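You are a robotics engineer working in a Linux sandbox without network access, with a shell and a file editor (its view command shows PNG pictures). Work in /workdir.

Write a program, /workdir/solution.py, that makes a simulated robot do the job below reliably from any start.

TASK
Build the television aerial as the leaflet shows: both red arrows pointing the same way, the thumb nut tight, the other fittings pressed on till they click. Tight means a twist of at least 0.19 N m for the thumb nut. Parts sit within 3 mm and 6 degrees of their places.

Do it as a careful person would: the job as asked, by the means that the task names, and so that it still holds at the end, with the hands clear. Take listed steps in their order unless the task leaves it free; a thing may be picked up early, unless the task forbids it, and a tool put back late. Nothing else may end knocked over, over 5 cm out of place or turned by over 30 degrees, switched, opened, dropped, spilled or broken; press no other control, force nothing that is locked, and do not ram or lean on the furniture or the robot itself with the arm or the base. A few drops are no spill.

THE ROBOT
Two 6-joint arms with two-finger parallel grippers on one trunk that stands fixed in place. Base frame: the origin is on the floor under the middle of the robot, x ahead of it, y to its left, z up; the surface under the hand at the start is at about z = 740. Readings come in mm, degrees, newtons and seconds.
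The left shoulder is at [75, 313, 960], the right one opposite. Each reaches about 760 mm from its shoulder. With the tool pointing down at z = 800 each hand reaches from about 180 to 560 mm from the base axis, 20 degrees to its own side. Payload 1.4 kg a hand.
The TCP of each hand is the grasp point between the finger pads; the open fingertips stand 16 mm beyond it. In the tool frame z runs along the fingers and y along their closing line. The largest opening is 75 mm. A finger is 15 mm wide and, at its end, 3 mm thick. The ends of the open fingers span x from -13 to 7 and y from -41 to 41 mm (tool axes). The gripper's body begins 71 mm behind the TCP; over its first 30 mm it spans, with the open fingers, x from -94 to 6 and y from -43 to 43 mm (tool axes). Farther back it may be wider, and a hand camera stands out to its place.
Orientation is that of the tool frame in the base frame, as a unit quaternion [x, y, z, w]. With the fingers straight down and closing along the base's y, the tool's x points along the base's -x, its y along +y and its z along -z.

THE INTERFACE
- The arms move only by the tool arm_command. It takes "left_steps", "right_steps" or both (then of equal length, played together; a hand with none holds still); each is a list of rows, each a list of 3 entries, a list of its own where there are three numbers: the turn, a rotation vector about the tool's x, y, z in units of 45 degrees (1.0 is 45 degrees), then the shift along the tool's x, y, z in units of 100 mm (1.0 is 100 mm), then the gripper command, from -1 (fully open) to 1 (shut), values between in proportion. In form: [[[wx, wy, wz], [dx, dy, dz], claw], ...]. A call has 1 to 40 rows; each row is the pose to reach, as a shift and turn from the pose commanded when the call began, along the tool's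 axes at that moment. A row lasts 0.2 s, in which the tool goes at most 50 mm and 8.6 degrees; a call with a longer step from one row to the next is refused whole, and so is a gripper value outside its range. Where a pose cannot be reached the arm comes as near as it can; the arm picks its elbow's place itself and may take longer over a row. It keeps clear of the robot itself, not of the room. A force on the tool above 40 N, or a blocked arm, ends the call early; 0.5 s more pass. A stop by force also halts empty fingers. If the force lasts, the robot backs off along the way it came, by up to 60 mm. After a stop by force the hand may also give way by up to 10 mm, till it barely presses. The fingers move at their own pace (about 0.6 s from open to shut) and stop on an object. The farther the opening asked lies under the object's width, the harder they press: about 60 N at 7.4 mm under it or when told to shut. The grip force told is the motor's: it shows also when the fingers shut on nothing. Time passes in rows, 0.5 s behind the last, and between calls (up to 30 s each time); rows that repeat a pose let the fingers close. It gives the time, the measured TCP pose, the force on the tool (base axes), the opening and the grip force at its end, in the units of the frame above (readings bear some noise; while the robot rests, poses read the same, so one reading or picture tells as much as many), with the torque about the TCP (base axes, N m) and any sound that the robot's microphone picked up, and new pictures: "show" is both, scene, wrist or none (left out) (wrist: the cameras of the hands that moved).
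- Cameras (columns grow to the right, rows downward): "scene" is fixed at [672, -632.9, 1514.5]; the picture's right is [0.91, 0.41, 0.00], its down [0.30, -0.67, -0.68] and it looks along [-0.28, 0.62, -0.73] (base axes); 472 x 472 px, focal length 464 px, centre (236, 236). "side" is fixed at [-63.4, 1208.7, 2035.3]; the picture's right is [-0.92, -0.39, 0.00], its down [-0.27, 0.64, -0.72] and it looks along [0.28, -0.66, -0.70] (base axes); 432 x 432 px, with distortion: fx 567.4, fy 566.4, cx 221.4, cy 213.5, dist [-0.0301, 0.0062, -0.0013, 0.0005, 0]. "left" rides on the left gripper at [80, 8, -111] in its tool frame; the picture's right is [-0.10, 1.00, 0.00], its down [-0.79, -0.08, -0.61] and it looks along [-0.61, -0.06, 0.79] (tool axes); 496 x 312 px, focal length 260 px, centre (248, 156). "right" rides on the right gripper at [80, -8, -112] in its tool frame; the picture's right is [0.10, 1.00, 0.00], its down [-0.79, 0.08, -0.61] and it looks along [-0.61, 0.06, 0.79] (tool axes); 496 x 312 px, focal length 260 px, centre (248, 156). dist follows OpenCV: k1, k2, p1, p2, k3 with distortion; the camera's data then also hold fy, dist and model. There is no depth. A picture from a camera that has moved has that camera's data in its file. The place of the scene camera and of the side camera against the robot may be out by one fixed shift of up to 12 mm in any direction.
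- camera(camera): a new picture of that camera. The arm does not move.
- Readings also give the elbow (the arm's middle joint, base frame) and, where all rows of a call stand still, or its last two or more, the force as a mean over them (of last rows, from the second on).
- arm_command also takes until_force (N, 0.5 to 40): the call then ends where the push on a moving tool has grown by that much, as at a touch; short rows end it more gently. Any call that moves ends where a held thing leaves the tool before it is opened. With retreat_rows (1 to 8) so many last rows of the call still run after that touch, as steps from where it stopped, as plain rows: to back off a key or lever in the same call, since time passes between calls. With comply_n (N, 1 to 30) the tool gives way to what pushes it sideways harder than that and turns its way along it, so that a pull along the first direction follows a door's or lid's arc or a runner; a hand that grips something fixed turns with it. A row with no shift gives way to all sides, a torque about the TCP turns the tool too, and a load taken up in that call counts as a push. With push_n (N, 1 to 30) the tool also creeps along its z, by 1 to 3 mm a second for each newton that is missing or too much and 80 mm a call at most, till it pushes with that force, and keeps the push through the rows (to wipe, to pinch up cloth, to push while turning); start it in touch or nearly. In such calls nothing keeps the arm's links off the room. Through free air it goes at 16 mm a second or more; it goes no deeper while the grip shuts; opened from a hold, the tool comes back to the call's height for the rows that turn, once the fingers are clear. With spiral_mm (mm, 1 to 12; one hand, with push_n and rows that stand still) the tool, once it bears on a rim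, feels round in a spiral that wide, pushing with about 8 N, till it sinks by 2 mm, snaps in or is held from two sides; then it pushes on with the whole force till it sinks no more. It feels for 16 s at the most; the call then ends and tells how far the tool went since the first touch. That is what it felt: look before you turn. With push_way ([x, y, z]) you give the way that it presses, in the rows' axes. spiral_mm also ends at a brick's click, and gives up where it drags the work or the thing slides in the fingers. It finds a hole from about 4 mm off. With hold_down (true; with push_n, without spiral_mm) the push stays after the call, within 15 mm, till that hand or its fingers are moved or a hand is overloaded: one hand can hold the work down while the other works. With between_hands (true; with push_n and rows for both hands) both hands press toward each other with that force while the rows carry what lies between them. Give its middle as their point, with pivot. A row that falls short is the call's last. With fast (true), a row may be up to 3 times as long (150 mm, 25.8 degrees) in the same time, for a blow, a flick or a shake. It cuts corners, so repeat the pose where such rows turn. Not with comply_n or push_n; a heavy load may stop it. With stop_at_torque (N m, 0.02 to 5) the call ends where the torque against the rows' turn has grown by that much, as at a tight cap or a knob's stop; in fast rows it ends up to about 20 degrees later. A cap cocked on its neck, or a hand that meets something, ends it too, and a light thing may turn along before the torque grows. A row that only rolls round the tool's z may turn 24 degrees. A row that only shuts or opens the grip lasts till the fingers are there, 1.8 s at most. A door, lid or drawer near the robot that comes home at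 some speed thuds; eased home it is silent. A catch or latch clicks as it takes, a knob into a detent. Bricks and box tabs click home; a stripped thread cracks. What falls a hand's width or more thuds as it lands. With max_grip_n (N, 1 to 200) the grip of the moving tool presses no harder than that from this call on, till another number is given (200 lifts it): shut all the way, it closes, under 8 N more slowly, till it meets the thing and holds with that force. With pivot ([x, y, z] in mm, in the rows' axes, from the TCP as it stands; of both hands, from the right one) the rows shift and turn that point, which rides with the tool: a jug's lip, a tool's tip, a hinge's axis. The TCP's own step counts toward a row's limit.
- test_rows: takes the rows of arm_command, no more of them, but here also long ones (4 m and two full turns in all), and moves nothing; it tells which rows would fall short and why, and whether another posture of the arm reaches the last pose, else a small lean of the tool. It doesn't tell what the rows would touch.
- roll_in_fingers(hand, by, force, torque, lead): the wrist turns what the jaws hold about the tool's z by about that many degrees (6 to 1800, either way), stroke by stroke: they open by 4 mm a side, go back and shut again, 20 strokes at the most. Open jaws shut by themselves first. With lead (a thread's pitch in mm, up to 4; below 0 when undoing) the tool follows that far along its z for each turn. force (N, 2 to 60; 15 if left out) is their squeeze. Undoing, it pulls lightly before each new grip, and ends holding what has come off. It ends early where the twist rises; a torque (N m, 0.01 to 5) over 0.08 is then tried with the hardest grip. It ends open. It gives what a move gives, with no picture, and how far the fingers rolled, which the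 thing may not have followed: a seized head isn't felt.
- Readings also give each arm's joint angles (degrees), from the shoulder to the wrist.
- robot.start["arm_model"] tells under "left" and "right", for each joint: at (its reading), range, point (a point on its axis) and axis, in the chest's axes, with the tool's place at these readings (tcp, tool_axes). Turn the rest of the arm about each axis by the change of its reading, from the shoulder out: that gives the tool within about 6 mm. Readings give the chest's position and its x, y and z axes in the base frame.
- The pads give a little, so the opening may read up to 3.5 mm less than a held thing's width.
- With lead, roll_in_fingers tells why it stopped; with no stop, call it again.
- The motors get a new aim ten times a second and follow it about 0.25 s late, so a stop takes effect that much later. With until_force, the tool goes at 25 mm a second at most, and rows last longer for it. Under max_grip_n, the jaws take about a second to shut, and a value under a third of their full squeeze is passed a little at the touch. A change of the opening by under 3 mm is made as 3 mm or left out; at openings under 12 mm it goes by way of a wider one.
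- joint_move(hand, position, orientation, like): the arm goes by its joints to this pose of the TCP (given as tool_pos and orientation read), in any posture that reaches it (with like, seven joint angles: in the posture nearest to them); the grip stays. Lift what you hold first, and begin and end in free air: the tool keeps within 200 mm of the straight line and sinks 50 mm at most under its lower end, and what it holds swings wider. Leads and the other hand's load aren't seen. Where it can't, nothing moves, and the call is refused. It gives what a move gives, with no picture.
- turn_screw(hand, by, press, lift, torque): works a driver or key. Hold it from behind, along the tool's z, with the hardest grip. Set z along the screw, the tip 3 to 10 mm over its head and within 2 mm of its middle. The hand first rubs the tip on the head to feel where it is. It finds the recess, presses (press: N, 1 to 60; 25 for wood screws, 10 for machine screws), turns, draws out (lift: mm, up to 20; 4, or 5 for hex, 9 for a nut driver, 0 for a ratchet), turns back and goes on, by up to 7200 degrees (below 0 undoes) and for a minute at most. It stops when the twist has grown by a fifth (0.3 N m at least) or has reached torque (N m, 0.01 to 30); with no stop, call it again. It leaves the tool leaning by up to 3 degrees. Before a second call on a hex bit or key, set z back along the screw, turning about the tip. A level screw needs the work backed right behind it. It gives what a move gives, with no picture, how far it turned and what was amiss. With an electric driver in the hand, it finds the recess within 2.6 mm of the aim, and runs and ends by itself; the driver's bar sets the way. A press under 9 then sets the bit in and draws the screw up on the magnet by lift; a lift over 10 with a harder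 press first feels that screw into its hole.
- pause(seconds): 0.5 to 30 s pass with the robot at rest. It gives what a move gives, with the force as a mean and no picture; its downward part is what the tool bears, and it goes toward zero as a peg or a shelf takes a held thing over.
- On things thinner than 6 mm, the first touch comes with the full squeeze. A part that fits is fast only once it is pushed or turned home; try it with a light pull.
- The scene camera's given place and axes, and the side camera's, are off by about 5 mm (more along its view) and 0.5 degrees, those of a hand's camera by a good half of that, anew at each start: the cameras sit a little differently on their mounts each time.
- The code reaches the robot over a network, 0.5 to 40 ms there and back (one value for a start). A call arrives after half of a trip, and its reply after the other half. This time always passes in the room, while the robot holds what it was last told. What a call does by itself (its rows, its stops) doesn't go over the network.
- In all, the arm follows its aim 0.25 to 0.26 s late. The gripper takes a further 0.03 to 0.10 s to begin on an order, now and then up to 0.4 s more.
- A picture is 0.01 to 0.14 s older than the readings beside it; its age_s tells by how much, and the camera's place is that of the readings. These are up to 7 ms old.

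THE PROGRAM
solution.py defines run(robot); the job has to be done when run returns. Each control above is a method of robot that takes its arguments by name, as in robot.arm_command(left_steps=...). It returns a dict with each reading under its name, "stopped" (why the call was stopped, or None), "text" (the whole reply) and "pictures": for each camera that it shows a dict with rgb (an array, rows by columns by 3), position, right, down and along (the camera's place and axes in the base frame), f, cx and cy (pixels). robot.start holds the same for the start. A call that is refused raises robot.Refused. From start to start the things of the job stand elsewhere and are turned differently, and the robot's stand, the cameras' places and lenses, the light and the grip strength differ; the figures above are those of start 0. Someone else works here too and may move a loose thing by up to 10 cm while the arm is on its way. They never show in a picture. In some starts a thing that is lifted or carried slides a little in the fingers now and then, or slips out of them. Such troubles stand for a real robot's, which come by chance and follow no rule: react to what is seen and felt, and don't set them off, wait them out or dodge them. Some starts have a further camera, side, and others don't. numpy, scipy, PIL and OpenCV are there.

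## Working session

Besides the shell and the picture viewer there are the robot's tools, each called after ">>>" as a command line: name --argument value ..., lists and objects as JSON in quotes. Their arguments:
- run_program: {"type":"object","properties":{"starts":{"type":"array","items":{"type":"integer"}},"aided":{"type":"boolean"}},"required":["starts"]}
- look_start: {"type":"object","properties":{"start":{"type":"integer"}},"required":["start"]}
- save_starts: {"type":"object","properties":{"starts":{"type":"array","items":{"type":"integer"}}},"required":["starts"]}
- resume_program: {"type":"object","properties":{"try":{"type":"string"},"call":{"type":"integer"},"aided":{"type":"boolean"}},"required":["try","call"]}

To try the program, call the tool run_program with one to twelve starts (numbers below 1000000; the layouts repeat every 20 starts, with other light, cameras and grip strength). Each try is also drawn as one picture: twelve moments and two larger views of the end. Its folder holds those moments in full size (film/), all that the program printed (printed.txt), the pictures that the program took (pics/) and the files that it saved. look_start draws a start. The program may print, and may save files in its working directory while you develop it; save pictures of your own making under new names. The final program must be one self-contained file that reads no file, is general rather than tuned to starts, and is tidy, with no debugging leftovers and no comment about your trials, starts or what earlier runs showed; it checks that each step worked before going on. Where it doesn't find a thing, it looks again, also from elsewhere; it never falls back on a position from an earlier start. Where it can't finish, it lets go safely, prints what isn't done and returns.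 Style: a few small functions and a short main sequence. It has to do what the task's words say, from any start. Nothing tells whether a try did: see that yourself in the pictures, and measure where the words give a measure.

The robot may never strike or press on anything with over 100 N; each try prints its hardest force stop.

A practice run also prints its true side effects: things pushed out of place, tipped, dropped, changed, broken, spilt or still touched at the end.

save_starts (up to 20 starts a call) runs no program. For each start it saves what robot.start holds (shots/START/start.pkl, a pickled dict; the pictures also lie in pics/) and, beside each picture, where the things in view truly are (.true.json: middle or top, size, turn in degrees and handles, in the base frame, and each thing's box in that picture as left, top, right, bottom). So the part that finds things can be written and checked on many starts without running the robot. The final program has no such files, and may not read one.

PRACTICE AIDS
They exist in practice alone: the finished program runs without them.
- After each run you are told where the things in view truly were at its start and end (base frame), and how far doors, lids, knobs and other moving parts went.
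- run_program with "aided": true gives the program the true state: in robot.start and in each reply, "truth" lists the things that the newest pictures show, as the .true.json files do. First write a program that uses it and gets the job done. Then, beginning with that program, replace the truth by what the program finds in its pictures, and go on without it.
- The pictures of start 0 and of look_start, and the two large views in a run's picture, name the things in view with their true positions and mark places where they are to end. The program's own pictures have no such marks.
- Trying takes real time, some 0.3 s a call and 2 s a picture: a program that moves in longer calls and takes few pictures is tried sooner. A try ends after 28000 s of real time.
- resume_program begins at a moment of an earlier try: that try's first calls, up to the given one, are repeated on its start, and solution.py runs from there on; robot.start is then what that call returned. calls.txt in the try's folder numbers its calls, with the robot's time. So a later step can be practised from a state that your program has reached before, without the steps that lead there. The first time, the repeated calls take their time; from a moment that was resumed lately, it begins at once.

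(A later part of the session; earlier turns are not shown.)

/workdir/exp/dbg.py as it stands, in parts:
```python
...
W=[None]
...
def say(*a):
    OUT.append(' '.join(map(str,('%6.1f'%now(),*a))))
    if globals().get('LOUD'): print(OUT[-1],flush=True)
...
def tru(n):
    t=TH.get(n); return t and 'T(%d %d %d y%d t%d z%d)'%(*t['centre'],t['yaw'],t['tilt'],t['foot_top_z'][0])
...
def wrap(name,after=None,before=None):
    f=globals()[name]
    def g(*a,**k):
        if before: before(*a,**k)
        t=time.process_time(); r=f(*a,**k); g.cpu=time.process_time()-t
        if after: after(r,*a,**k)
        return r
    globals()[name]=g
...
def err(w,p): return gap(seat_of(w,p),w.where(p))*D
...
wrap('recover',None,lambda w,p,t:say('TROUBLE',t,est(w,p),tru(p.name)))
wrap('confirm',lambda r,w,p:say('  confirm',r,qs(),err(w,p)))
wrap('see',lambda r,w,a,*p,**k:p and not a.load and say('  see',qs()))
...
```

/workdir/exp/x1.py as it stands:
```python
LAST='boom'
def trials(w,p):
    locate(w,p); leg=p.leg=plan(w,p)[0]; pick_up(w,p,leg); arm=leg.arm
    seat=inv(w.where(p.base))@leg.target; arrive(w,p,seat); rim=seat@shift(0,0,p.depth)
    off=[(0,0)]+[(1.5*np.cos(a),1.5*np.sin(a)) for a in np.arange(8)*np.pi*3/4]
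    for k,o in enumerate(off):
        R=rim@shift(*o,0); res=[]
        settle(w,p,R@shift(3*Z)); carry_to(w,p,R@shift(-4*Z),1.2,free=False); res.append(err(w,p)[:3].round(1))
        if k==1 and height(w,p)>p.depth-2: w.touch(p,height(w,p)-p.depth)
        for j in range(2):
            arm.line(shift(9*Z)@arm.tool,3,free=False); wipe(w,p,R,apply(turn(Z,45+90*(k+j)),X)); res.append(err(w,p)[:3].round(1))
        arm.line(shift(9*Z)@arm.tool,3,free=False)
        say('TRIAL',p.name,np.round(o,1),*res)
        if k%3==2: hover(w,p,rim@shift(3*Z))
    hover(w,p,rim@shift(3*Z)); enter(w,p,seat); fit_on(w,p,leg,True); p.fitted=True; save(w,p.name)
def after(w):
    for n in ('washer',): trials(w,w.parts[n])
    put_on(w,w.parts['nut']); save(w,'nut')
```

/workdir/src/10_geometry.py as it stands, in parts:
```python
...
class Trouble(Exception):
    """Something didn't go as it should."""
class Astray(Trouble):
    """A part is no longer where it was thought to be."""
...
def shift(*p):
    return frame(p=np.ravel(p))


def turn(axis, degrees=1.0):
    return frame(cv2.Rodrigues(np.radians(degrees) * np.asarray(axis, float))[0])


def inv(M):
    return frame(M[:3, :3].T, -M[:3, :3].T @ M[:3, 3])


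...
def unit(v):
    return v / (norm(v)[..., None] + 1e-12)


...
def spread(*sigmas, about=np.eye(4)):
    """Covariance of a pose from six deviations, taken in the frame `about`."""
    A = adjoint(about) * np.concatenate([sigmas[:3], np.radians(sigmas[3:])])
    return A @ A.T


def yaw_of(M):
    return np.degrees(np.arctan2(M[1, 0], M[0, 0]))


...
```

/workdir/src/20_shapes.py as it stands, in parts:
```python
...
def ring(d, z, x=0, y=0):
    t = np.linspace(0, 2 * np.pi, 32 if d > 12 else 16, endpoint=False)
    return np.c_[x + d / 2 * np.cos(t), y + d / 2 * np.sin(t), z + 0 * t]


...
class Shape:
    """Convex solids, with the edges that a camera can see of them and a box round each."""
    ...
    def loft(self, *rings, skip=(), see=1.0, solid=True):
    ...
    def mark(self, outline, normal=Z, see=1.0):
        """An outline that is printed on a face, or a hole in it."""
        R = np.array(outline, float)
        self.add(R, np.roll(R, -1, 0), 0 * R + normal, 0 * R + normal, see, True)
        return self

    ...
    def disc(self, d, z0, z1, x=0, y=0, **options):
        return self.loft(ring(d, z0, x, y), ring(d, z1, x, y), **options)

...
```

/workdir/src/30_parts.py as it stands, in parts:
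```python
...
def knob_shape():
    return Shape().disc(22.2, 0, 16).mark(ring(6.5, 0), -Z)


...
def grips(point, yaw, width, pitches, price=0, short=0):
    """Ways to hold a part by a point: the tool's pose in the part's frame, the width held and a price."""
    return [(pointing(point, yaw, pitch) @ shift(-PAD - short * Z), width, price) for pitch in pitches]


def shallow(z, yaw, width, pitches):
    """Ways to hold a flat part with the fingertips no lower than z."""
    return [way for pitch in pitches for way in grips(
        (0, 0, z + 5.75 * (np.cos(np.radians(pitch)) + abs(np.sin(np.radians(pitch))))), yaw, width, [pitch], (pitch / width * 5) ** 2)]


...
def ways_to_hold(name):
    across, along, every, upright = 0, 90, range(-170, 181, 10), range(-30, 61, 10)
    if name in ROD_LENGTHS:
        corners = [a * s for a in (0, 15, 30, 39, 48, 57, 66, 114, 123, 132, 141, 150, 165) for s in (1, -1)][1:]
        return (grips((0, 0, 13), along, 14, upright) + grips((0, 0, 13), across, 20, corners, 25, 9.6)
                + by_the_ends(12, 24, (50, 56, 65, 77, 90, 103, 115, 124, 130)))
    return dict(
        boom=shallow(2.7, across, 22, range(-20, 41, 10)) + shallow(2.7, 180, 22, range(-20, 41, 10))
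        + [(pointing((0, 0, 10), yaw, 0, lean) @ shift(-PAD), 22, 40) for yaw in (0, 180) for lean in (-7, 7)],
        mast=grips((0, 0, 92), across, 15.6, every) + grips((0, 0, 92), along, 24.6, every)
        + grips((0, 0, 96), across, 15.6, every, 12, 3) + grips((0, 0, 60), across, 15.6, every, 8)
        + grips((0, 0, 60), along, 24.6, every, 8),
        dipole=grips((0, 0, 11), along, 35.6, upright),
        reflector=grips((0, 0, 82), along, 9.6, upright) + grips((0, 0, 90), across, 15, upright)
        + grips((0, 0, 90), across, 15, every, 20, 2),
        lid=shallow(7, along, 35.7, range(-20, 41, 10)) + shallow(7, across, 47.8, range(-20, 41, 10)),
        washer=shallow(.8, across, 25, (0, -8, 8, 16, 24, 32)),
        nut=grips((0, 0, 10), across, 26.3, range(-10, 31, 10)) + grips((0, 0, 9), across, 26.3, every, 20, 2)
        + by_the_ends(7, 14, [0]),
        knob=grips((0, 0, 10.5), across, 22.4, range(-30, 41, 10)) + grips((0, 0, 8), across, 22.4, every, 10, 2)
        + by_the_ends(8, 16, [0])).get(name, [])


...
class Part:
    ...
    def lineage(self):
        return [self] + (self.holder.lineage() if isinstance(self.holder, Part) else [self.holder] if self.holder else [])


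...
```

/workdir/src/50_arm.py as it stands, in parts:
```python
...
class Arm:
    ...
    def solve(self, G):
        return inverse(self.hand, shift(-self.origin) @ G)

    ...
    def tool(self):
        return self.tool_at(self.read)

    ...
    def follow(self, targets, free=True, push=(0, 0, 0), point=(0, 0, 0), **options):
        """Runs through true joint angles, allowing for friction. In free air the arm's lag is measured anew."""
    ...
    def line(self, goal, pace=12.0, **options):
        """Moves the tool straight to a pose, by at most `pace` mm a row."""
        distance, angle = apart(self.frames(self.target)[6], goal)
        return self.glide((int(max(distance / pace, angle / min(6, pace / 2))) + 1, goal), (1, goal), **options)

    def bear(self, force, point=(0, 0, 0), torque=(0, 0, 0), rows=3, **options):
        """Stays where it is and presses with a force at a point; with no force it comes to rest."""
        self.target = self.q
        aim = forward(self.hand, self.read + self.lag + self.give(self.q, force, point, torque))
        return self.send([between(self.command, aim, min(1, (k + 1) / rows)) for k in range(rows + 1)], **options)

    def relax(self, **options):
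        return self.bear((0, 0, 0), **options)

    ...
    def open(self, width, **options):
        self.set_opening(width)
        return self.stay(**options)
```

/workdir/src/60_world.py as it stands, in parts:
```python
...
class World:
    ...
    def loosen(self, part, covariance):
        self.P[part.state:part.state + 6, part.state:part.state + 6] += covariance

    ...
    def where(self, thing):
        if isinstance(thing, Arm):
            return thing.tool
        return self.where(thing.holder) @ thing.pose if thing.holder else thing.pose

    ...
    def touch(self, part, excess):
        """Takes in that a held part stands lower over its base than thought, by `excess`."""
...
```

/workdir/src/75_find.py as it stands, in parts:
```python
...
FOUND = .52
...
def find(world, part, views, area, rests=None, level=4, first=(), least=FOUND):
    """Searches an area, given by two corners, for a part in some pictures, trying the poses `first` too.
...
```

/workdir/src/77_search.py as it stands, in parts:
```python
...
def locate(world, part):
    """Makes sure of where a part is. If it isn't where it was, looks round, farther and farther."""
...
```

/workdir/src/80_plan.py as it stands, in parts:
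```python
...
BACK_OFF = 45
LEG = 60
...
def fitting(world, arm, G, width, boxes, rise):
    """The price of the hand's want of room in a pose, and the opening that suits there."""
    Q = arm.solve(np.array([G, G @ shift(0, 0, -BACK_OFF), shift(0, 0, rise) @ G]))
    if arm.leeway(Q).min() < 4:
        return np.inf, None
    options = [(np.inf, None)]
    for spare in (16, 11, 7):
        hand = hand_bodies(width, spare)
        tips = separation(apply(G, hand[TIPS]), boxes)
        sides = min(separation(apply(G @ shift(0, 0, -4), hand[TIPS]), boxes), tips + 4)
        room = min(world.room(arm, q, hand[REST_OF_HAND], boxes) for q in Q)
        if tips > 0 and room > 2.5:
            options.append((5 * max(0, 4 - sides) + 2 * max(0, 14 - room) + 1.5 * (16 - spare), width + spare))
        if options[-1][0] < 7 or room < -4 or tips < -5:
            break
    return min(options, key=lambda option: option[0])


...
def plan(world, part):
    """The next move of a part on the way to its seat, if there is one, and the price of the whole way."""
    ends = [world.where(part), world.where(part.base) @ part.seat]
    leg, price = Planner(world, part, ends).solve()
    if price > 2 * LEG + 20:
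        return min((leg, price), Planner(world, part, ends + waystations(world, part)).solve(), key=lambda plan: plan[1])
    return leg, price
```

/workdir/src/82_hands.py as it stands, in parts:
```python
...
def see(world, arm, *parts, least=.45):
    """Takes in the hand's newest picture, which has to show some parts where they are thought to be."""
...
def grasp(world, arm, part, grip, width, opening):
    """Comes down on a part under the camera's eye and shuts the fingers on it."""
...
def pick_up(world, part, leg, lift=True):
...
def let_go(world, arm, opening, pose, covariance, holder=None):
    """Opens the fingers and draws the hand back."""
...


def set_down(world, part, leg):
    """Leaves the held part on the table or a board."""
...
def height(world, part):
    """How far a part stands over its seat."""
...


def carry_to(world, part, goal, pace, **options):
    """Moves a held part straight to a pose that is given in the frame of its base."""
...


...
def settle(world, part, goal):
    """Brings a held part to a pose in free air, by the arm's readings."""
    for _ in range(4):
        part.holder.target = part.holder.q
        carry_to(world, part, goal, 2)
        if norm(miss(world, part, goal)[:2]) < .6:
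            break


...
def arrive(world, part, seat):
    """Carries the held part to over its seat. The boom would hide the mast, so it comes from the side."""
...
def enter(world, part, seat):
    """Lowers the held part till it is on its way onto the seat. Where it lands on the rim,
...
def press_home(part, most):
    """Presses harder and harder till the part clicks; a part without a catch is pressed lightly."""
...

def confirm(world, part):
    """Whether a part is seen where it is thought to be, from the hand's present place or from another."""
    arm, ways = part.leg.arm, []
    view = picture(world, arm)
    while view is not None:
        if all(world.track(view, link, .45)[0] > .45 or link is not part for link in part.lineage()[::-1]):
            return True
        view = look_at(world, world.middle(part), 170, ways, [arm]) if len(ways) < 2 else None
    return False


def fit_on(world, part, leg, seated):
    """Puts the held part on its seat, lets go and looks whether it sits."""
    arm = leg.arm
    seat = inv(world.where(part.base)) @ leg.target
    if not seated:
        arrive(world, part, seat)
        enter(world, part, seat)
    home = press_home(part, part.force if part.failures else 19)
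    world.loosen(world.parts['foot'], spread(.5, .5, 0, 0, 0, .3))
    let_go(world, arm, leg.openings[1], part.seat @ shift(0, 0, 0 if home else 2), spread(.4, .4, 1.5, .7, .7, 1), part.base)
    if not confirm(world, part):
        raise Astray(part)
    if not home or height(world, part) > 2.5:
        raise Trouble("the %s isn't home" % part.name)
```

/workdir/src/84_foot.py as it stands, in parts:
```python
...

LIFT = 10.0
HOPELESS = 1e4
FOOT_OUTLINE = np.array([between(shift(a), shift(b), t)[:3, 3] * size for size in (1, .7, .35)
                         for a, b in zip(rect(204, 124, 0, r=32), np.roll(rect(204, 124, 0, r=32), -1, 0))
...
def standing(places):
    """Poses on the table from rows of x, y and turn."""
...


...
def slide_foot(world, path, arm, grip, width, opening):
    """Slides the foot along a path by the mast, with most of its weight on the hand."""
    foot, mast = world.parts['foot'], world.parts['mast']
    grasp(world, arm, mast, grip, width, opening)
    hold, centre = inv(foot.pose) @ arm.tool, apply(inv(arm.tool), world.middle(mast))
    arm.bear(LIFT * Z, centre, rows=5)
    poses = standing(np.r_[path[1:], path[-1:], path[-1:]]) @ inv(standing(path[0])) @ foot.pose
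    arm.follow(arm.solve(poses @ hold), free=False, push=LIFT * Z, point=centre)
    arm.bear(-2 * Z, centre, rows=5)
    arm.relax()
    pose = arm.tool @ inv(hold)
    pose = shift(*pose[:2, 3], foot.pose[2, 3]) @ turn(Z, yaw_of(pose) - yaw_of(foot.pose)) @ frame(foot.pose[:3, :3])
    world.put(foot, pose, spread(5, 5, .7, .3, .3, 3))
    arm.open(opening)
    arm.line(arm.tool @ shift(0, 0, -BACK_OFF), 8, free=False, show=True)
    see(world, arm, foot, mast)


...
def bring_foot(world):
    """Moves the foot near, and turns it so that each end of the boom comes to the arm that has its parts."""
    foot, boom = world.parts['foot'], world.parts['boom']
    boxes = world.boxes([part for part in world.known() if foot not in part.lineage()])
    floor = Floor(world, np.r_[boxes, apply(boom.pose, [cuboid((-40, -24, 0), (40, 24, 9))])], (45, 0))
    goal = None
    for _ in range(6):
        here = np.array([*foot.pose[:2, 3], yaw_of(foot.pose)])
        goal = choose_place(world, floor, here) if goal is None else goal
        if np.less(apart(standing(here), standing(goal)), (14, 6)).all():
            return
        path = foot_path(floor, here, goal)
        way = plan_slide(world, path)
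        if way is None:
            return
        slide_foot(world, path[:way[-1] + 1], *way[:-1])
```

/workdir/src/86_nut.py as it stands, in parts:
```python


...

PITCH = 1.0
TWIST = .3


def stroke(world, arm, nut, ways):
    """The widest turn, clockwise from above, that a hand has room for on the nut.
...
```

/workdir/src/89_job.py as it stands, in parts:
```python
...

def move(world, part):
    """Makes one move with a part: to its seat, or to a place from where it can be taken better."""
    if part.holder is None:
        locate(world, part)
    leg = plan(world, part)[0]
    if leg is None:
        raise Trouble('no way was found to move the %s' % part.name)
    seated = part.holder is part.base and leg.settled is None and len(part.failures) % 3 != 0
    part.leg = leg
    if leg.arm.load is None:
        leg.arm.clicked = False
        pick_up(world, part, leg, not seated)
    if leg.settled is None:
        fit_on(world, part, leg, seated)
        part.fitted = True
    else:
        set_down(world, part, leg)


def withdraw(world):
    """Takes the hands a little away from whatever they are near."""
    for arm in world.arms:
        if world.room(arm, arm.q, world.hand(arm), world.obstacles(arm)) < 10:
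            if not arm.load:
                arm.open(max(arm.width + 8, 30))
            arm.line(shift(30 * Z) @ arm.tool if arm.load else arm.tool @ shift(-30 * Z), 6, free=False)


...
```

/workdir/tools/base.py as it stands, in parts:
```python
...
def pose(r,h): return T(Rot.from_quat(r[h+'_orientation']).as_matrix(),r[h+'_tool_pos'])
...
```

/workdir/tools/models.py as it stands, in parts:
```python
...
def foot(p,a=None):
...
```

```bash
cd /workdir; cat > tools/ed.py <<'E'
import glob as _G
def _file(f,a):
    fs=[f] if f.endswith('.py') else _G.glob('/workdir/src/%s*.py'%f)+sorted(_G.glob('/workdir/src/*.py'))
    for g in fs:
        if a in open(g).read(): return g
    print('NOT FOUND',f,repr(a[:70]))
def sub(f,a,b,n=1):
    f=_file(f,a)
    if f: s=open(f).read(); open(f,'w').write(s.replace(a,b,n))
def cut(f,a,b,new):
    f=_file(f,a)
    if f:
        s=open(f).read(); i=s.index(a); j=s.find(b,i+1) if b else len(s)
        if j<0: print('END NOT FOUND',f,b)
        else: open(f,'w').write(s[:i]+new+s[j:])
E
python - <<'E'
exec(open('/workdir/tools/ed.py').read())
sub('30',"Shape().disc(22.2, 0, 16).mark(ring(6.5, 0), -Z)","Shape().loft(ring(23.5, 0), ring(23.5, 11.3), ring(21.1, 16), skip=(1,)).mark(ring(6.5, 0), -Z)")
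sub('30',"knob=grips((0, 0, 10.5), across, 22.4, range(-30, 41, 10)) + grips((0, 0, 8), across, 22.4, every","knob=shallow(2.3, across, 23.2, range(-30, 41, 10)) + grips((0, 0, 8), across, 23.2, every")
sub('80',"        if tips > 0 and room > 2.5:","        if tips > -1.5 and sides > .5 and room > 2.5:")
sub('84',"    poses = standing(np.r_[path[1:], path[-1:], path[-1:]]) @ inv(standing(path[0])) @ foot.pose\n","    ahead = path + unit(np.gradient(path, axis=0)) * TRAIL\n    poses = standing(np.r_[ahead, ahead[-1:], ahead[-1:]]) @ inv(standing(path[0])) @ foot.pose\n")
sub('84',"LIFT = 10.0\n","LIFT = 10.0\nTRAIL = (9, 9, 2.5)\n")
sub('84',"(14, 6)).all()","(18, 7)).all()")
sub('84',"for _ in range(6):\n        here","for _ in range(4):\n        here")
sub('82','def confirm(','''def holds_fast(part):
    """Whether a held part stays where it is under a light pull."""
    arm, level = part.holder, part.holder.tool[2, 3]
    arm.bear(4.5 * Z, part.pose[:3, 3])
    fast = arm.tool[2, 3] < level + 3
    arm.relax()
    return fast


def confirm(''')
cut('82','def fit_on(',None,'''def fit_on(world, part, leg, seated):
    """Puts the held part on its seat, lets go and looks whether it sits."""
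    arm = leg.arm
    seat = inv(world.where(part.base)) @ leg.target
    home = seated and (press_home(part, part.force) or holds_fast(part))
    if not home:
        arrive(world, part, seat)
        enter(world, part, seat)
        home = press_home(part, part.force if seated else 19)
    world.loosen(world.parts['foot'], spread(.5, .5, 0, 0, 0, .3))
    let_go(world, arm, leg.openings[1], part.seat @ shift(0, 0, 0 if home else 2), spread(.4, .4, 1.5, .7, .7, 1), part.base)
    home = home or arm.clicked
    if not confirm(world, part):
        raise Astray(part)
    if not home or height(world, part) > 2.5:
        raise Trouble("the %s isn't home" % part.name)
''')
open('/workdir/src/86_nut.py','a').write('''

def twist(world, arm, grip, yaws, level, **options):
    """Turns the hand round the mast's screw, with the nut's grip at a height. False if it was stopped."""
    nut = world.parts['nut']
    axis = world.where(nut.base) @ nut.seat @ shift(level * Z)
    return arm.follow(arm.solve(np.array([axis @ turn(Z, yaw) @ grip for yaw in yaws])), **options)


def start_nut(world, nut, leg):
    """Sets the held nut on the screw and gives it a first turn."""
    arm = leg.arm
    yaws = stroke(world, arm, nut, [(leg.grip, leg.width, 0)])[2]
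    seat = nut.seat @ turn(Z, yaws[0])
    arrive(world, nut, seat)
    carry_to(world, nut, seat @ shift(0, 0, nut.depth - 5), 1.2, free=False)
    world.touch(nut, height(world, nut) - nut.depth + .7)
    twist(world, arm, inv(nut.pose), [*yaws, yaws[-1]], nut.depth - 6, free=False, stop_at_torque=.15)
    arm.relax()
    holds_fast(nut)
    let_go(world, arm, leg.openings[1], nut.seat @ shift(0, 0, nut.depth - 1.2), spread(.4, .4, 1, .7, .7, 1), nut.base)
    if not confirm(world, nut):
        raise Astray(nut)


def tighten(world, nut):
    """Runs the nut down stroke by stroke, and draws it tight in small steps."""
    (_, (grip, width), yaws), arm = max(((stroke(world, arm, nut, nut.ways[:6]), arm) for arm in world.arms), key=lambda s: s[0][0])
    grasp(world, arm, nut, turn(Z, yaws[0] - yaw_of(nut.pose)) @ grip, width, width + 12)
    snug = False
    for _ in range(int(3 * nut.depth / PITCH * 360 / np.ptp(yaws))):
        level = height(world, nut)
        if snug:
            for yaw in np.arange(yaws[0], yaws[-1], -4):
                twist(world, arm, grip, [yaw, yaw], level - 1, free=False)
                if arm.torque[2] > TWIST:
                    break
            snug = arm.torque[2] > TWIST
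            if snug:
                arm.relax()
                arm.open(width + 12)
                arm.line(arm.tool @ shift(0, 0, -BACK_OFF), 8, free=False, show=True)
                return
        else:
            snug = not twist(world, arm, grip, [*yaws, yaws[-1]], level - 2, free=False, stop_at_torque=.12)
        arm.relax()
        now = yaw_of(inv(world.where(nut.base)) @ arm.tool @ inv(grip))
        done = (yaws[0] - now + 20) % 360 - 20
        nut.pose = nut.seat @ shift(0, 0, max(0, level - done / 360 * PITCH))
        world.loosen(nut, spread(.1, .1, .3, 0, 0, 0))
        arm.open(width + 12)
        twist(world, arm, grip, [*np.arange(yaws[0] - done, yaws[0], 8), yaws[0], yaws[0]], height(world, nut), show=True)
        see(world, arm, *nut.lineage()[::-1])
        arm.line(world.where(nut.base) @ nut.seat @ shift(0, 0, height(world, nut)) @ turn(Z, yaws[0]) @ grip, 3)
        arm.open(0)
    raise Trouble("the nut doesn't get tight")
''')
cut('89','def move(','def withdraw(','''def move(world, part):
    """Makes one move with a part: to its seat, or to a place from where it can be taken better."""
    seated = part.holder is part.base
    if seated and part.name == 'nut':
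        tighten(world, part)
        part.fitted = True
        return
    if part.holder is None:
        locate(world, part)
    leg = plan(world, part)[0]
    if leg is None:
        raise Trouble('no way was found to move the %s' % part.name)
    part.leg = leg
    if leg.arm.load is None:
        leg.arm.clicked = False
        pick_up(world, part, leg, not seated)
    if leg.settled is not None:
        set_down(world, part, leg)
    elif part.name == 'nut':
        start_nut(world, part, leg)
    else:
        fit_on(world, part, leg, seated)
        part.fitted = True


''')
sub('80',"    if price > 2 * LEG + 20:","    if price > 2 * LEG + 20 and part.holder is not part.base:")
sub('/workdir/exp/dbg.py',"wrap('confirm',","""wrap('holds_fast',lambda r,p:say('  fast',r,err(W[0],p),tru(p.name)))
wrap('twist',lambda r,w,a,g,y,l,**o:o.get('free',1) or say('  twist',r,y[0],y[-1],round(l,1),a.torque,a.force,tru('nut')))
wrap('confirm',""")
E
./mk dbg r1 x1; tail -4 exp/x1.py
```

```text
    hover(w,p,rim@shift(3*Z)); enter(w,p,seat); fit_on(w,p,leg,True); p.fitted=True; save(w,p.name)
def after(w):
    for n in ('washer',): trials(w,w.parts[n])
    put_on(w,w.parts['nut']); save(w,'nut')
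```

```bash
cd /workdir && ls && wc -l src/*.py exp/*.py && cat exp/x1.py exp/r1.py && cat mk lg
```

```text
exp
lg
mk
par
pics
rp
runs
shots
solution.py
src
start0
tools
v
   155 src/10_geometry.py
   123 src/20_shapes.py
   189 src/30_parts.py
   173 src/40_view.py
   168 src/50_arm.py
   236 src/60_world.py
   107 src/70_moves.py
   188 src/75_find.py
   108 src/77_search.py
   177 src/80_plan.py
   208 src/82_hands.py
   162 src/84_foot.py
    80 src/86_nut.py
    61 src/89_job.py
    63 exp/common.py
    28 exp/d2.py
    24 exp/data.py
   114 exp/dbg.py
    18 exp/dith.py
    12 exp/e1.py
    30 exp/e2.py
    26 exp/e3.py
    24 exp/e4.py
     9 exp/e5.py
    17 exp/e6.py
    18 exp/e7.py
    11 exp/e8.py
     5 exp/e9.py
    14 exp/fric.py
    19 exp/k.py
    10 exp/r1.py
    22 exp/self.py
    31 exp/t1.py
    21 exp/t2.py
    54 exp/t3.py
    18 exp/x1.py
  2723 total
LAST='boom'
def trials(w,p):
    locate(w,p); leg=p.leg=plan(w,p)[0]; pick_up(w,p,leg); arm=leg.arm
    seat=inv(w.where(p.base))@leg.target; arrive(w,p,seat); rim=seat@shift(0,0,p.depth)
    off=[(0,0)]+[(1.5*np.cos(a),1.5*np.sin(a)) for a in np.arange(8)*np.pi*3/4]
    for k,o in enumerate(off):
        R=rim@shift(*o,0); res=[]
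        settle(w,p,R@shift(3*Z)); carry_to(w,p,R@shift(-4*Z),1.2,free=False); res.append(err(w,p)[:3].round(1))
        if k==1 and height(w,p)>p.depth-2: w.touch(p,height(w,p)-p.depth)
        for j in range(2):
            arm.line(shift(9*Z)@arm.tool,3,free=False); wipe(w,p,R,apply(turn(Z,45+90*(k+j)),X)); res.append(err(w,p)[:3].round(1))
        arm.line(shift(9*Z)@arm.tool,3,free=False)
        say('TRIAL',p.name,np.round(o,1),*res)
        if k%3==2: hover(w,p,rim@shift(3*Z))
    hover(w,p,rim@shift(3*Z)); enter(w,p,seat); fit_on(w,p,leg,True); p.fitted=True; save(w,p.name)
def after(w):
    for n in ('washer',): trials(w,w.parts[n])
    put_on(w,w.parts['nut']); save(w,'nut')
def run(robot):
    try:
        w,tag=restore(robot); K=w.parts
        steps=[('survey',lambda:survey(w))]+[(n,lambda n=n:put_on(w,K[n])) for n in ORDER]; steps.insert(2,('foot',lambda:bring_foot(w)))
        names=[s[0] for s in steps]
        for n,f in steps[names.index(tag)+1 if tag else 0:names.index(LAST)+1]: f(); save(w,n)
        if 'after' in globals(): after(w)
    except Exception as e: say(''.join(l for l in traceback.format_exc().splitlines(True) if '^^' not in l)); print(repr(e))
    finally: dump()
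LAST='white'
#!/bin/bash
# mk [exp]: builds solution.py
cd /workdir
if [ -n "$1" ]; then cat src/[1-8]*.py exp/common.py $(for e in "$@"; do echo exp/$e.py; done) > solution.py; else cat src/*.py > solution.py; fi
python -c "import ast;ast.parse(open('solution.py').read())"
#!/bin/bash
# lg start [tail]
d=$(ls -d /workdir/runs/*_start$1 | tail -1); echo "== $d"; grep -v "^ *[0-9.]* survey" $d/log.txt | grep -v '^  File\|^    [a-z~]\|^Traceback' | tail -${2:-1000} | sed 's/  */ /g; s/\[ /[/g' | cut -c1-${3:-190}
```

>>> resume_program --try "031_start23" --call 258 --aided true

```text
start 23: the program ran to its end; ended at 956 s after 203 calls; force stops 0; side effects: none; picture: runs/033_start23/film.png
truly, at the start (base frame, mm): aerial foot middle [379.0, -1.0, 759.0], turned 125.0 degrees; aerial boom middle [214.0, -3.0, 749.0], turned -93.0 degrees; thick washer middle [220.0, -278.0, 750.0], turned 90.0 degrees; aerial mast middle [280.0, -248.0, 815.0], turned -90.0 degrees; gain knob middle [324.0, -226.0, 756.0], turned 103.0 degrees; thumb nut middle [220.0, -338.0, 755.0], turned 90.0 degrees; reflector grid middle [455.0, -328.0, 797.0], turned 0.0 degrees; loop dipole middle [375.0, -328.0, 760.0], turned 0.0 degrees; dipole lid middle [314.0, -319.0, 754.0], turned 106.0 degrees; director rod middle [297.0, 343.0, 760.0], turned -6.0 degrees; director rod middle [422.0, 330.0, 760.0], turned -6.0 degrees; director rod middle [257.0, 300.0, 755.0], turned 170.0 degrees; director rod middle [380.0, 334.0, 760.0], turned -6.0 degrees; director rod middle [213.0, 352.0, 760.0], turned -6.0 degrees; director rod middle [338.0, 338.0, 760.0], turned -6.0 degrees; director rod middle [464.0, 325.0, 760.0], turned -6.0 degrees
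truly, at the end (base frame, mm): aerial foot middle [344.0, 49.0, 759.0], turned 113.0 degrees; aerial boom middle [342.0, 52.0, 868.0], turned 112.0 degrees; thick washer middle [344.0, 50.0, 873.0], turned 158.0 degrees; aerial mast middle [344.0, 49.0, 815.0], turned 113.0 degrees; gain knob middle [382.0, -2.0, 776.0], turned 82.0 degrees; thumb nut middle [344.0, 49.0, 888.0], turned -8.0 degrees; reflector grid middle [455.0, -328.0, 797.0], turned 0.0 degrees; loop dipole middle [375.0, -328.0, 760.0], turned 0.0 degrees; dipole lid middle [314.0, -319.0, 754.0], turned 106.0 degrees; director rod middle [297.0, 343.0, 760.0], turned -6.0 degrees; director rod middle [422.0, 330.0, 760.0], turned -6.0 degrees; director rod middle [257.0, 300.0, 755.0], turned 170.0 degrees; director rod middle [380.0, 334.0, 760.0], turned -6.0 degrees; director rod middle [213.0, 352.0, 760.0], turned -6.0 degrees; director rod middle [338.0, 338.0, 760.0], turned -6.0 degrees; director rod middle [464.0, 325.0, 760.0], turned -6.0 degrees
trying again: the right arm was stopped on its way
trying again: the right arm was stopped on its way
trying again: the right arm was stopped on its way
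trying again: the right arm was stopped on its way
trying again: the right arm was stopped on its way
trying again: the right arm was stopped on its way
trying again: the right arm was stopped on its way
trying again: the right arm was stopped on its way
trying again: the right arm was stopped on its way
trying again: the right arm was stopped on its way
trying again: the right arm was stopped on its way
Trouble('the nut could not be fitted')
```

```bash
cd /workdir && ./lg 23
```

```text
== /workdir/runs/033_start23
 551.8 examine True washer(219 -280 750 y-1 t0) T(220 -278 750 y90 t0 z748) #0
 551.8 plan washer right final 25 [41, 41] [27. 15. 152. 17. 7. -62.] [58. 42. 72. 66. 7. -100.] cpu0.1
 562.4 see #1 wash0.76
 563.7 see #2 wash0.71
 567.4 hold 23.6 [-1.7 1.2 4.8] [0. -0.79 -2.39 -0.06 -0. -0. ]
 570.2 load #3 wash0.72 [-0.11 0.02 0.15 -1.11 0.11 0. ] 23.6
 575.0 load #4 foot0.84 mast0.92 boom0.70 wash0.80 [-0.04 -0.07 0.2 -1.75 -0.25 0.02] 23.6 (array([-0.5, -0.1, -0.4]),)
 576.6 load #5 foot0.84 mast0.78 boom0.72 wash0.83 [-0. -0.14 0.3 -2.19 -0.45 -0.01] 23.6 (array([-0.2, 0.1, -1.5]),)
 578.1 above [-0.4 0.09 -1.12 -0.15 0.23 0.04] [-0.08 -0.16 -0.03 -0.02 -0.19 -0.04]
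 591.7 wiped [-0.26 0.03 4.66 0.26 0.13 -0. ] [-1.8 -3.4 -1.2]
 604.2 wiped [1.2 -0.42 8.94 -0.36 -0.11 -0. ] [0.2 1.1 1.7]
 605.8 TRIAL washer [0 0] [1.1 0.2 9.2] [-0.3 0. 4.7] [1.2 -0.4 8.9]
 622.6 wiped [3.85 -1.03 10.17 -0.58 -0.72 -0. ] [0.4 1.6 0.9]
 635.4 wiped [5.18 0.34 10.13 0.22 -0.69 0. ] [0.5 1.1 1.6]
 637.1 TRIAL washer [1.5 0. ] [0.7 -0.1 8.8] [3.9 -1. 10.2] [5.2 0.3 10.1]
 655.7 wiped [1.65 1. 10.31 0.06 -0.49 0. ] [-0.1 1.5 0. ]
 666.8 wiped [-0.94 0.18 6.8 -0.12 -0.19 -0. ] [-0.6 -0.9 -0.6]
 668.2 TRIAL washer [-1.1 1.1] [0.1 0.3 11.1] [1.6 1. 10.3] [-0.9 0.2 6.8]
 669.1 load #6 foot0.86 mast0.73 boom0.72 wash0.79 [0.01 -0.2 0.45 -2.54 -0.62 -0.04] 23.6 (array([-0.9, -0.2, -1. ]),)
 673.3 above [0.64 -0.13 0.83 -0.04 -0.03 -0.06] [-0.01 -0.13 0.4 -0.24 -0.03 -0.08]
 685.8 wiped [0.51 -1.11 6.76 0.38 -0.22 0. ] [-0.5 -2. -0.3]
 695.4 wiped [0.64 -0.75 7.57 0.11 0.05 -0. ] [-0.6 -0.3 -0.1]
 697.0 TRIAL washer [-0. -1.5] [-0.2 -1.8 8.2] [0.5 -1.1 6.8] [0.6 -0.7 7.6]
 713.6 wiped [1.42 0.89 9.16 -0.09 -0.01 -0. ] [-0.6 -1.8 -1.1]
 723.2 wiped [4.33 -0.32 10.63 -0.32 -0.59 -0. ] [1.7 1.6 2.4]
 724.9 TRIAL washer [1.1 1.1] [0.4 1.8 9.4] [1.4 0.9 9.2] [4.3 -0.3 10.6]
 743.1 wiped [0.4 -1.42 9.53 -0.29 -0.25 -0. ] [0.6 1.3 0.9]
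 756.0 wiped [0.41 -0.81 6.17 0.11 0.04 -0. ] [0.3 0.8 0.3]
 757.3 TRIAL washer [-1.5 0. ] [-0.5 -0.7 10.1] [0.4 -1.4 9.5] [0.4 -0.8 6.2]
 758.2 load #7 foot0.86 mast0.69 boom0.73 wash0.77 [0.03 -0.21 0.57 -2.65 -0.8 -0.06] 23.6 (array([-0.8, 0.3, -0.2]),)
 759.4 load #8 foot0.88 mast0.70 boom0.72 wash0.83 [0.06 -0.26 0.6 -2.69 -0.88 -0.06] 23.6 (array([-0. , -0.3, -0.6]),)
 764.2 above [0.04 -0.96 -0.24 0.02 -0.19 -0.18] [0.14 0.1 -0.22 0.3 0.05 -0.05]
 780.6 wiped [2.55 -1.39 10.27 -0.26 -0.2 -0. ] [-1.6 -0.9 0.5]
 791.8 wiped [0.62 -1.51 5.38 0.06 -0.15 0. ] [-0.7 -1.2 0. ]
 793.1 TRIAL washer [1.1 -1.1] [-0.4 -1.1 6.9] [2.5 -1.4 10.3] [0.6 -1.5 5.4]
 811.7 wiped [-0.37 0.26 5.67 -0.25 -0.22 -0. ] [-0.2 -0.2 -0.4]
 821.1 wiped [0.42 1.04 6.24 -0.27 -0.09 -0. ] [-0.1 -1.4 -0.7]
 822.4 TRIAL washer [0. 1.5] [-0.4 1.2 10.3] [-0.4 0.3 5.7] [0.4 1. 6.2]
 837.9 wiped [-0.37 -0.02 8.71 -0.06 -0.06 -0. ] [-0.6 -1.9 -1. ]
 850.3 wiped [2.29 -1.86 10.45 -0.16 -0.75 -0. ] [2. 2.7 1.8]
 852.0 TRIAL washer [-1.1 -1.1] [-0.5 -0.8 9.9] [-0.4 -0. 8.7] [2.3 -1.9 10.4]
 852.9 load #9 foot0.88 mast0.70 boom0.73 wash0.81 [0.06 -0.29 0.67 -2.71 -0.95 -0.09] 23.6 (array([-0.7, 0.3, -0.9]),)
 854.2 load #10 foot0.88 mast0.69 boom0.72 wash0.79 [0.06 -0.34 0.77 -2.86 -1. -0.1 ] 23.6 (array([0. , -0.5, -0.1]),)
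 856.3 above [-0.08 0.5 -0.47 -0.1 0.07 0.14] [-0.11 0.01 -0.15 0.09 -0.12 0.03]
 857.2 load #11 foot0.89 mast0.71 boom0.72 wash0.83 [0.08 -0.37 0.81 -2.89 -1.05 -0.11] 23.6 (array([0.3, 0.3, -0.3]),)
 858.6 above [-0.12 -0.46 -0.82 -0.08 -0.16 0.05] [0.04 0.2 -0.55 0.53 -0.05 0.09]
 862.5 entered [0.34 -1.15 -0.71 -0.23 -0.27 -0. ] [-0.1 0.2 0.1]
 863.8 pressed True [0.42 -1.35 -0.61 -0.24 -0.27 -0. ]
 866.7 confirm True #12 foot0.88 mast0.80 boom0.68 wash0.84 [0.46 -0.36 -0.04 0.15 0.06 -0. ]
 866.7 SITS washer(344 50 873 y112 t1) T(344 50 873 y158 t0 z870) [0.46 -0.36 -0.04 0.15 0.06 -0. ]
 866.7 SAVED washer call 160
 879.2 examine True nut(219 -340 755 y1 t0) T(220 -338 755 y90 t0 z748) #14
 879.2 plan nut right final 26.3 [42.3, 42.3] [-0. 22. 140. 27. 5. -31.] [59. 40. 74. 63. 10. -99.] cpu0.0
 886.8 see #15 foot0.60 nut0.71
 888.2 see #16 nut0.68
 891.9 hold 26.1 [0.3 0.7 1.3] [0.17 0.1 0.3 -0.02 0.03 -0. ]
 894.4 load #17 nut0.83 [-0.43 -0.28 0.31 -0.99 1.27 0.04] 26.1
 899.2 load #18 foot0.76 mast0.91 boom0.67 nut0.74 [-0.62 -0.41 0.54 -1.08 1.44 0.02] 26.1 (array([0.3, 0.6, 0.1]),)
 900.8 load #19 foot0.76 mast0.81 boom0.69 nut0.73 [-0.74 -0.52 0.78 -1.23 1.53 0.07] 26.1 (array([-0.2, 0.3, 0.6]),)
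 904.5 above [0. -0. -1.44 0.04 -0.15 0.01] [-0.06 -0.01 -0.26 0.28 -0.16 -0.06]
 906.6 rim [0.41 0.25 5.88] -> [0.2 0.09 6.5 ] [3.4 2.4 3.3]
 908.7 twist True 184 152 1.4 [-0.25 0.24 0.08] [-0.8 -1.8 1.4] T(344 49 888 y-7 t0 z881)
 912.7 fast True [-0.34 -0.39 6.1 -0.61 0.19 0. ] T(343 49 888 y-8 t0 z881)
 915.5 confirm True #20 foot0.68 boom0.82 nut0.73 [0.2 -0.46 6.22 0.57 -0.28 0. ]
 922.2 ! right None [] True [2.6 1.7 1.7] 38.2
 923.5 TROUBLE the right arm was stopped on its way nut(344 49 888 y112 t1) T(344 49 888 y-8 t0 z881)
 925.4 ! right None [] True [-1.4 -1.3 0.2] 38.2
 926.8 TROUBLE the right arm was stopped on its way nut(344 49 888 y112 t1) T(344 49 888 y-8 t0 z881)
 928.7 ! right None [] True [2.9 2.4 0.8] 38.2
 930.0 TROUBLE the right arm was stopped on its way nut(344 49 888 y112 t1) T(344 49 888 y-8 t0 z881)
 932.3 ! right None [] True [1.3 1.4 1.1] 38.2
 933.6 TROUBLE the right arm was stopped on its way nut(344 49 888 y112 t1) T(344 49 888 y-8 t0 z881)
 935.9 ! right None [] True [-1.4 -2.1 -1.5] 38.2
 937.3 TROUBLE the right arm was stopped on its way nut(344 49 888 y112 t1) T(344 49 888 y-8 t0 z881)
 939.2 ! right None [] True [-3.8 -3.8 -2.2] 38.2
 940.5 TROUBLE the right arm was stopped on its way nut(344 49 888 y112 t1) T(344 49 888 y-8 t0 z881)
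 942.3 ! right None [] True [0.4 0. -0.7] 38.2
 943.7 TROUBLE the right arm was stopped on its way nut(344 49 888 y112 t1) T(344 49 888 y-8 t0 z881)
 945.7 ! right None [] True [-3.6 -3.7 -0.8] 38.2
 947.0 TROUBLE the right arm was stopped on its way nut(344 49 888 y112 t1) T(344 49 888 y-8 t0 z881)
 948.5 ! right None [] True [1.3 0.7 -0.6] 38.2
 949.9 TROUBLE the right arm was stopped on its way nut(344 49 888 y112 t1) T(344 49 888 y-8 t0 z881)
 951.9 ! right None [] True [-2.2 -2.4 -1.5] 38.2
 953.2 TROUBLE the right arm was stopped on its way nut(344 49 888 y112 t1) T(344 49 888 y-8 t0 z881)
 955.1 ! right None [] True [0.5 0. -0.3] 38.2
 956.5 TROUBLE the right arm was stopped on its way nut(344 49 888 y112 t1) T(344 49 888 y-8 t0 z881)
 956.5 Traceback (most recent call last):
<run_path>.Trouble: the nut could not be fitted
```

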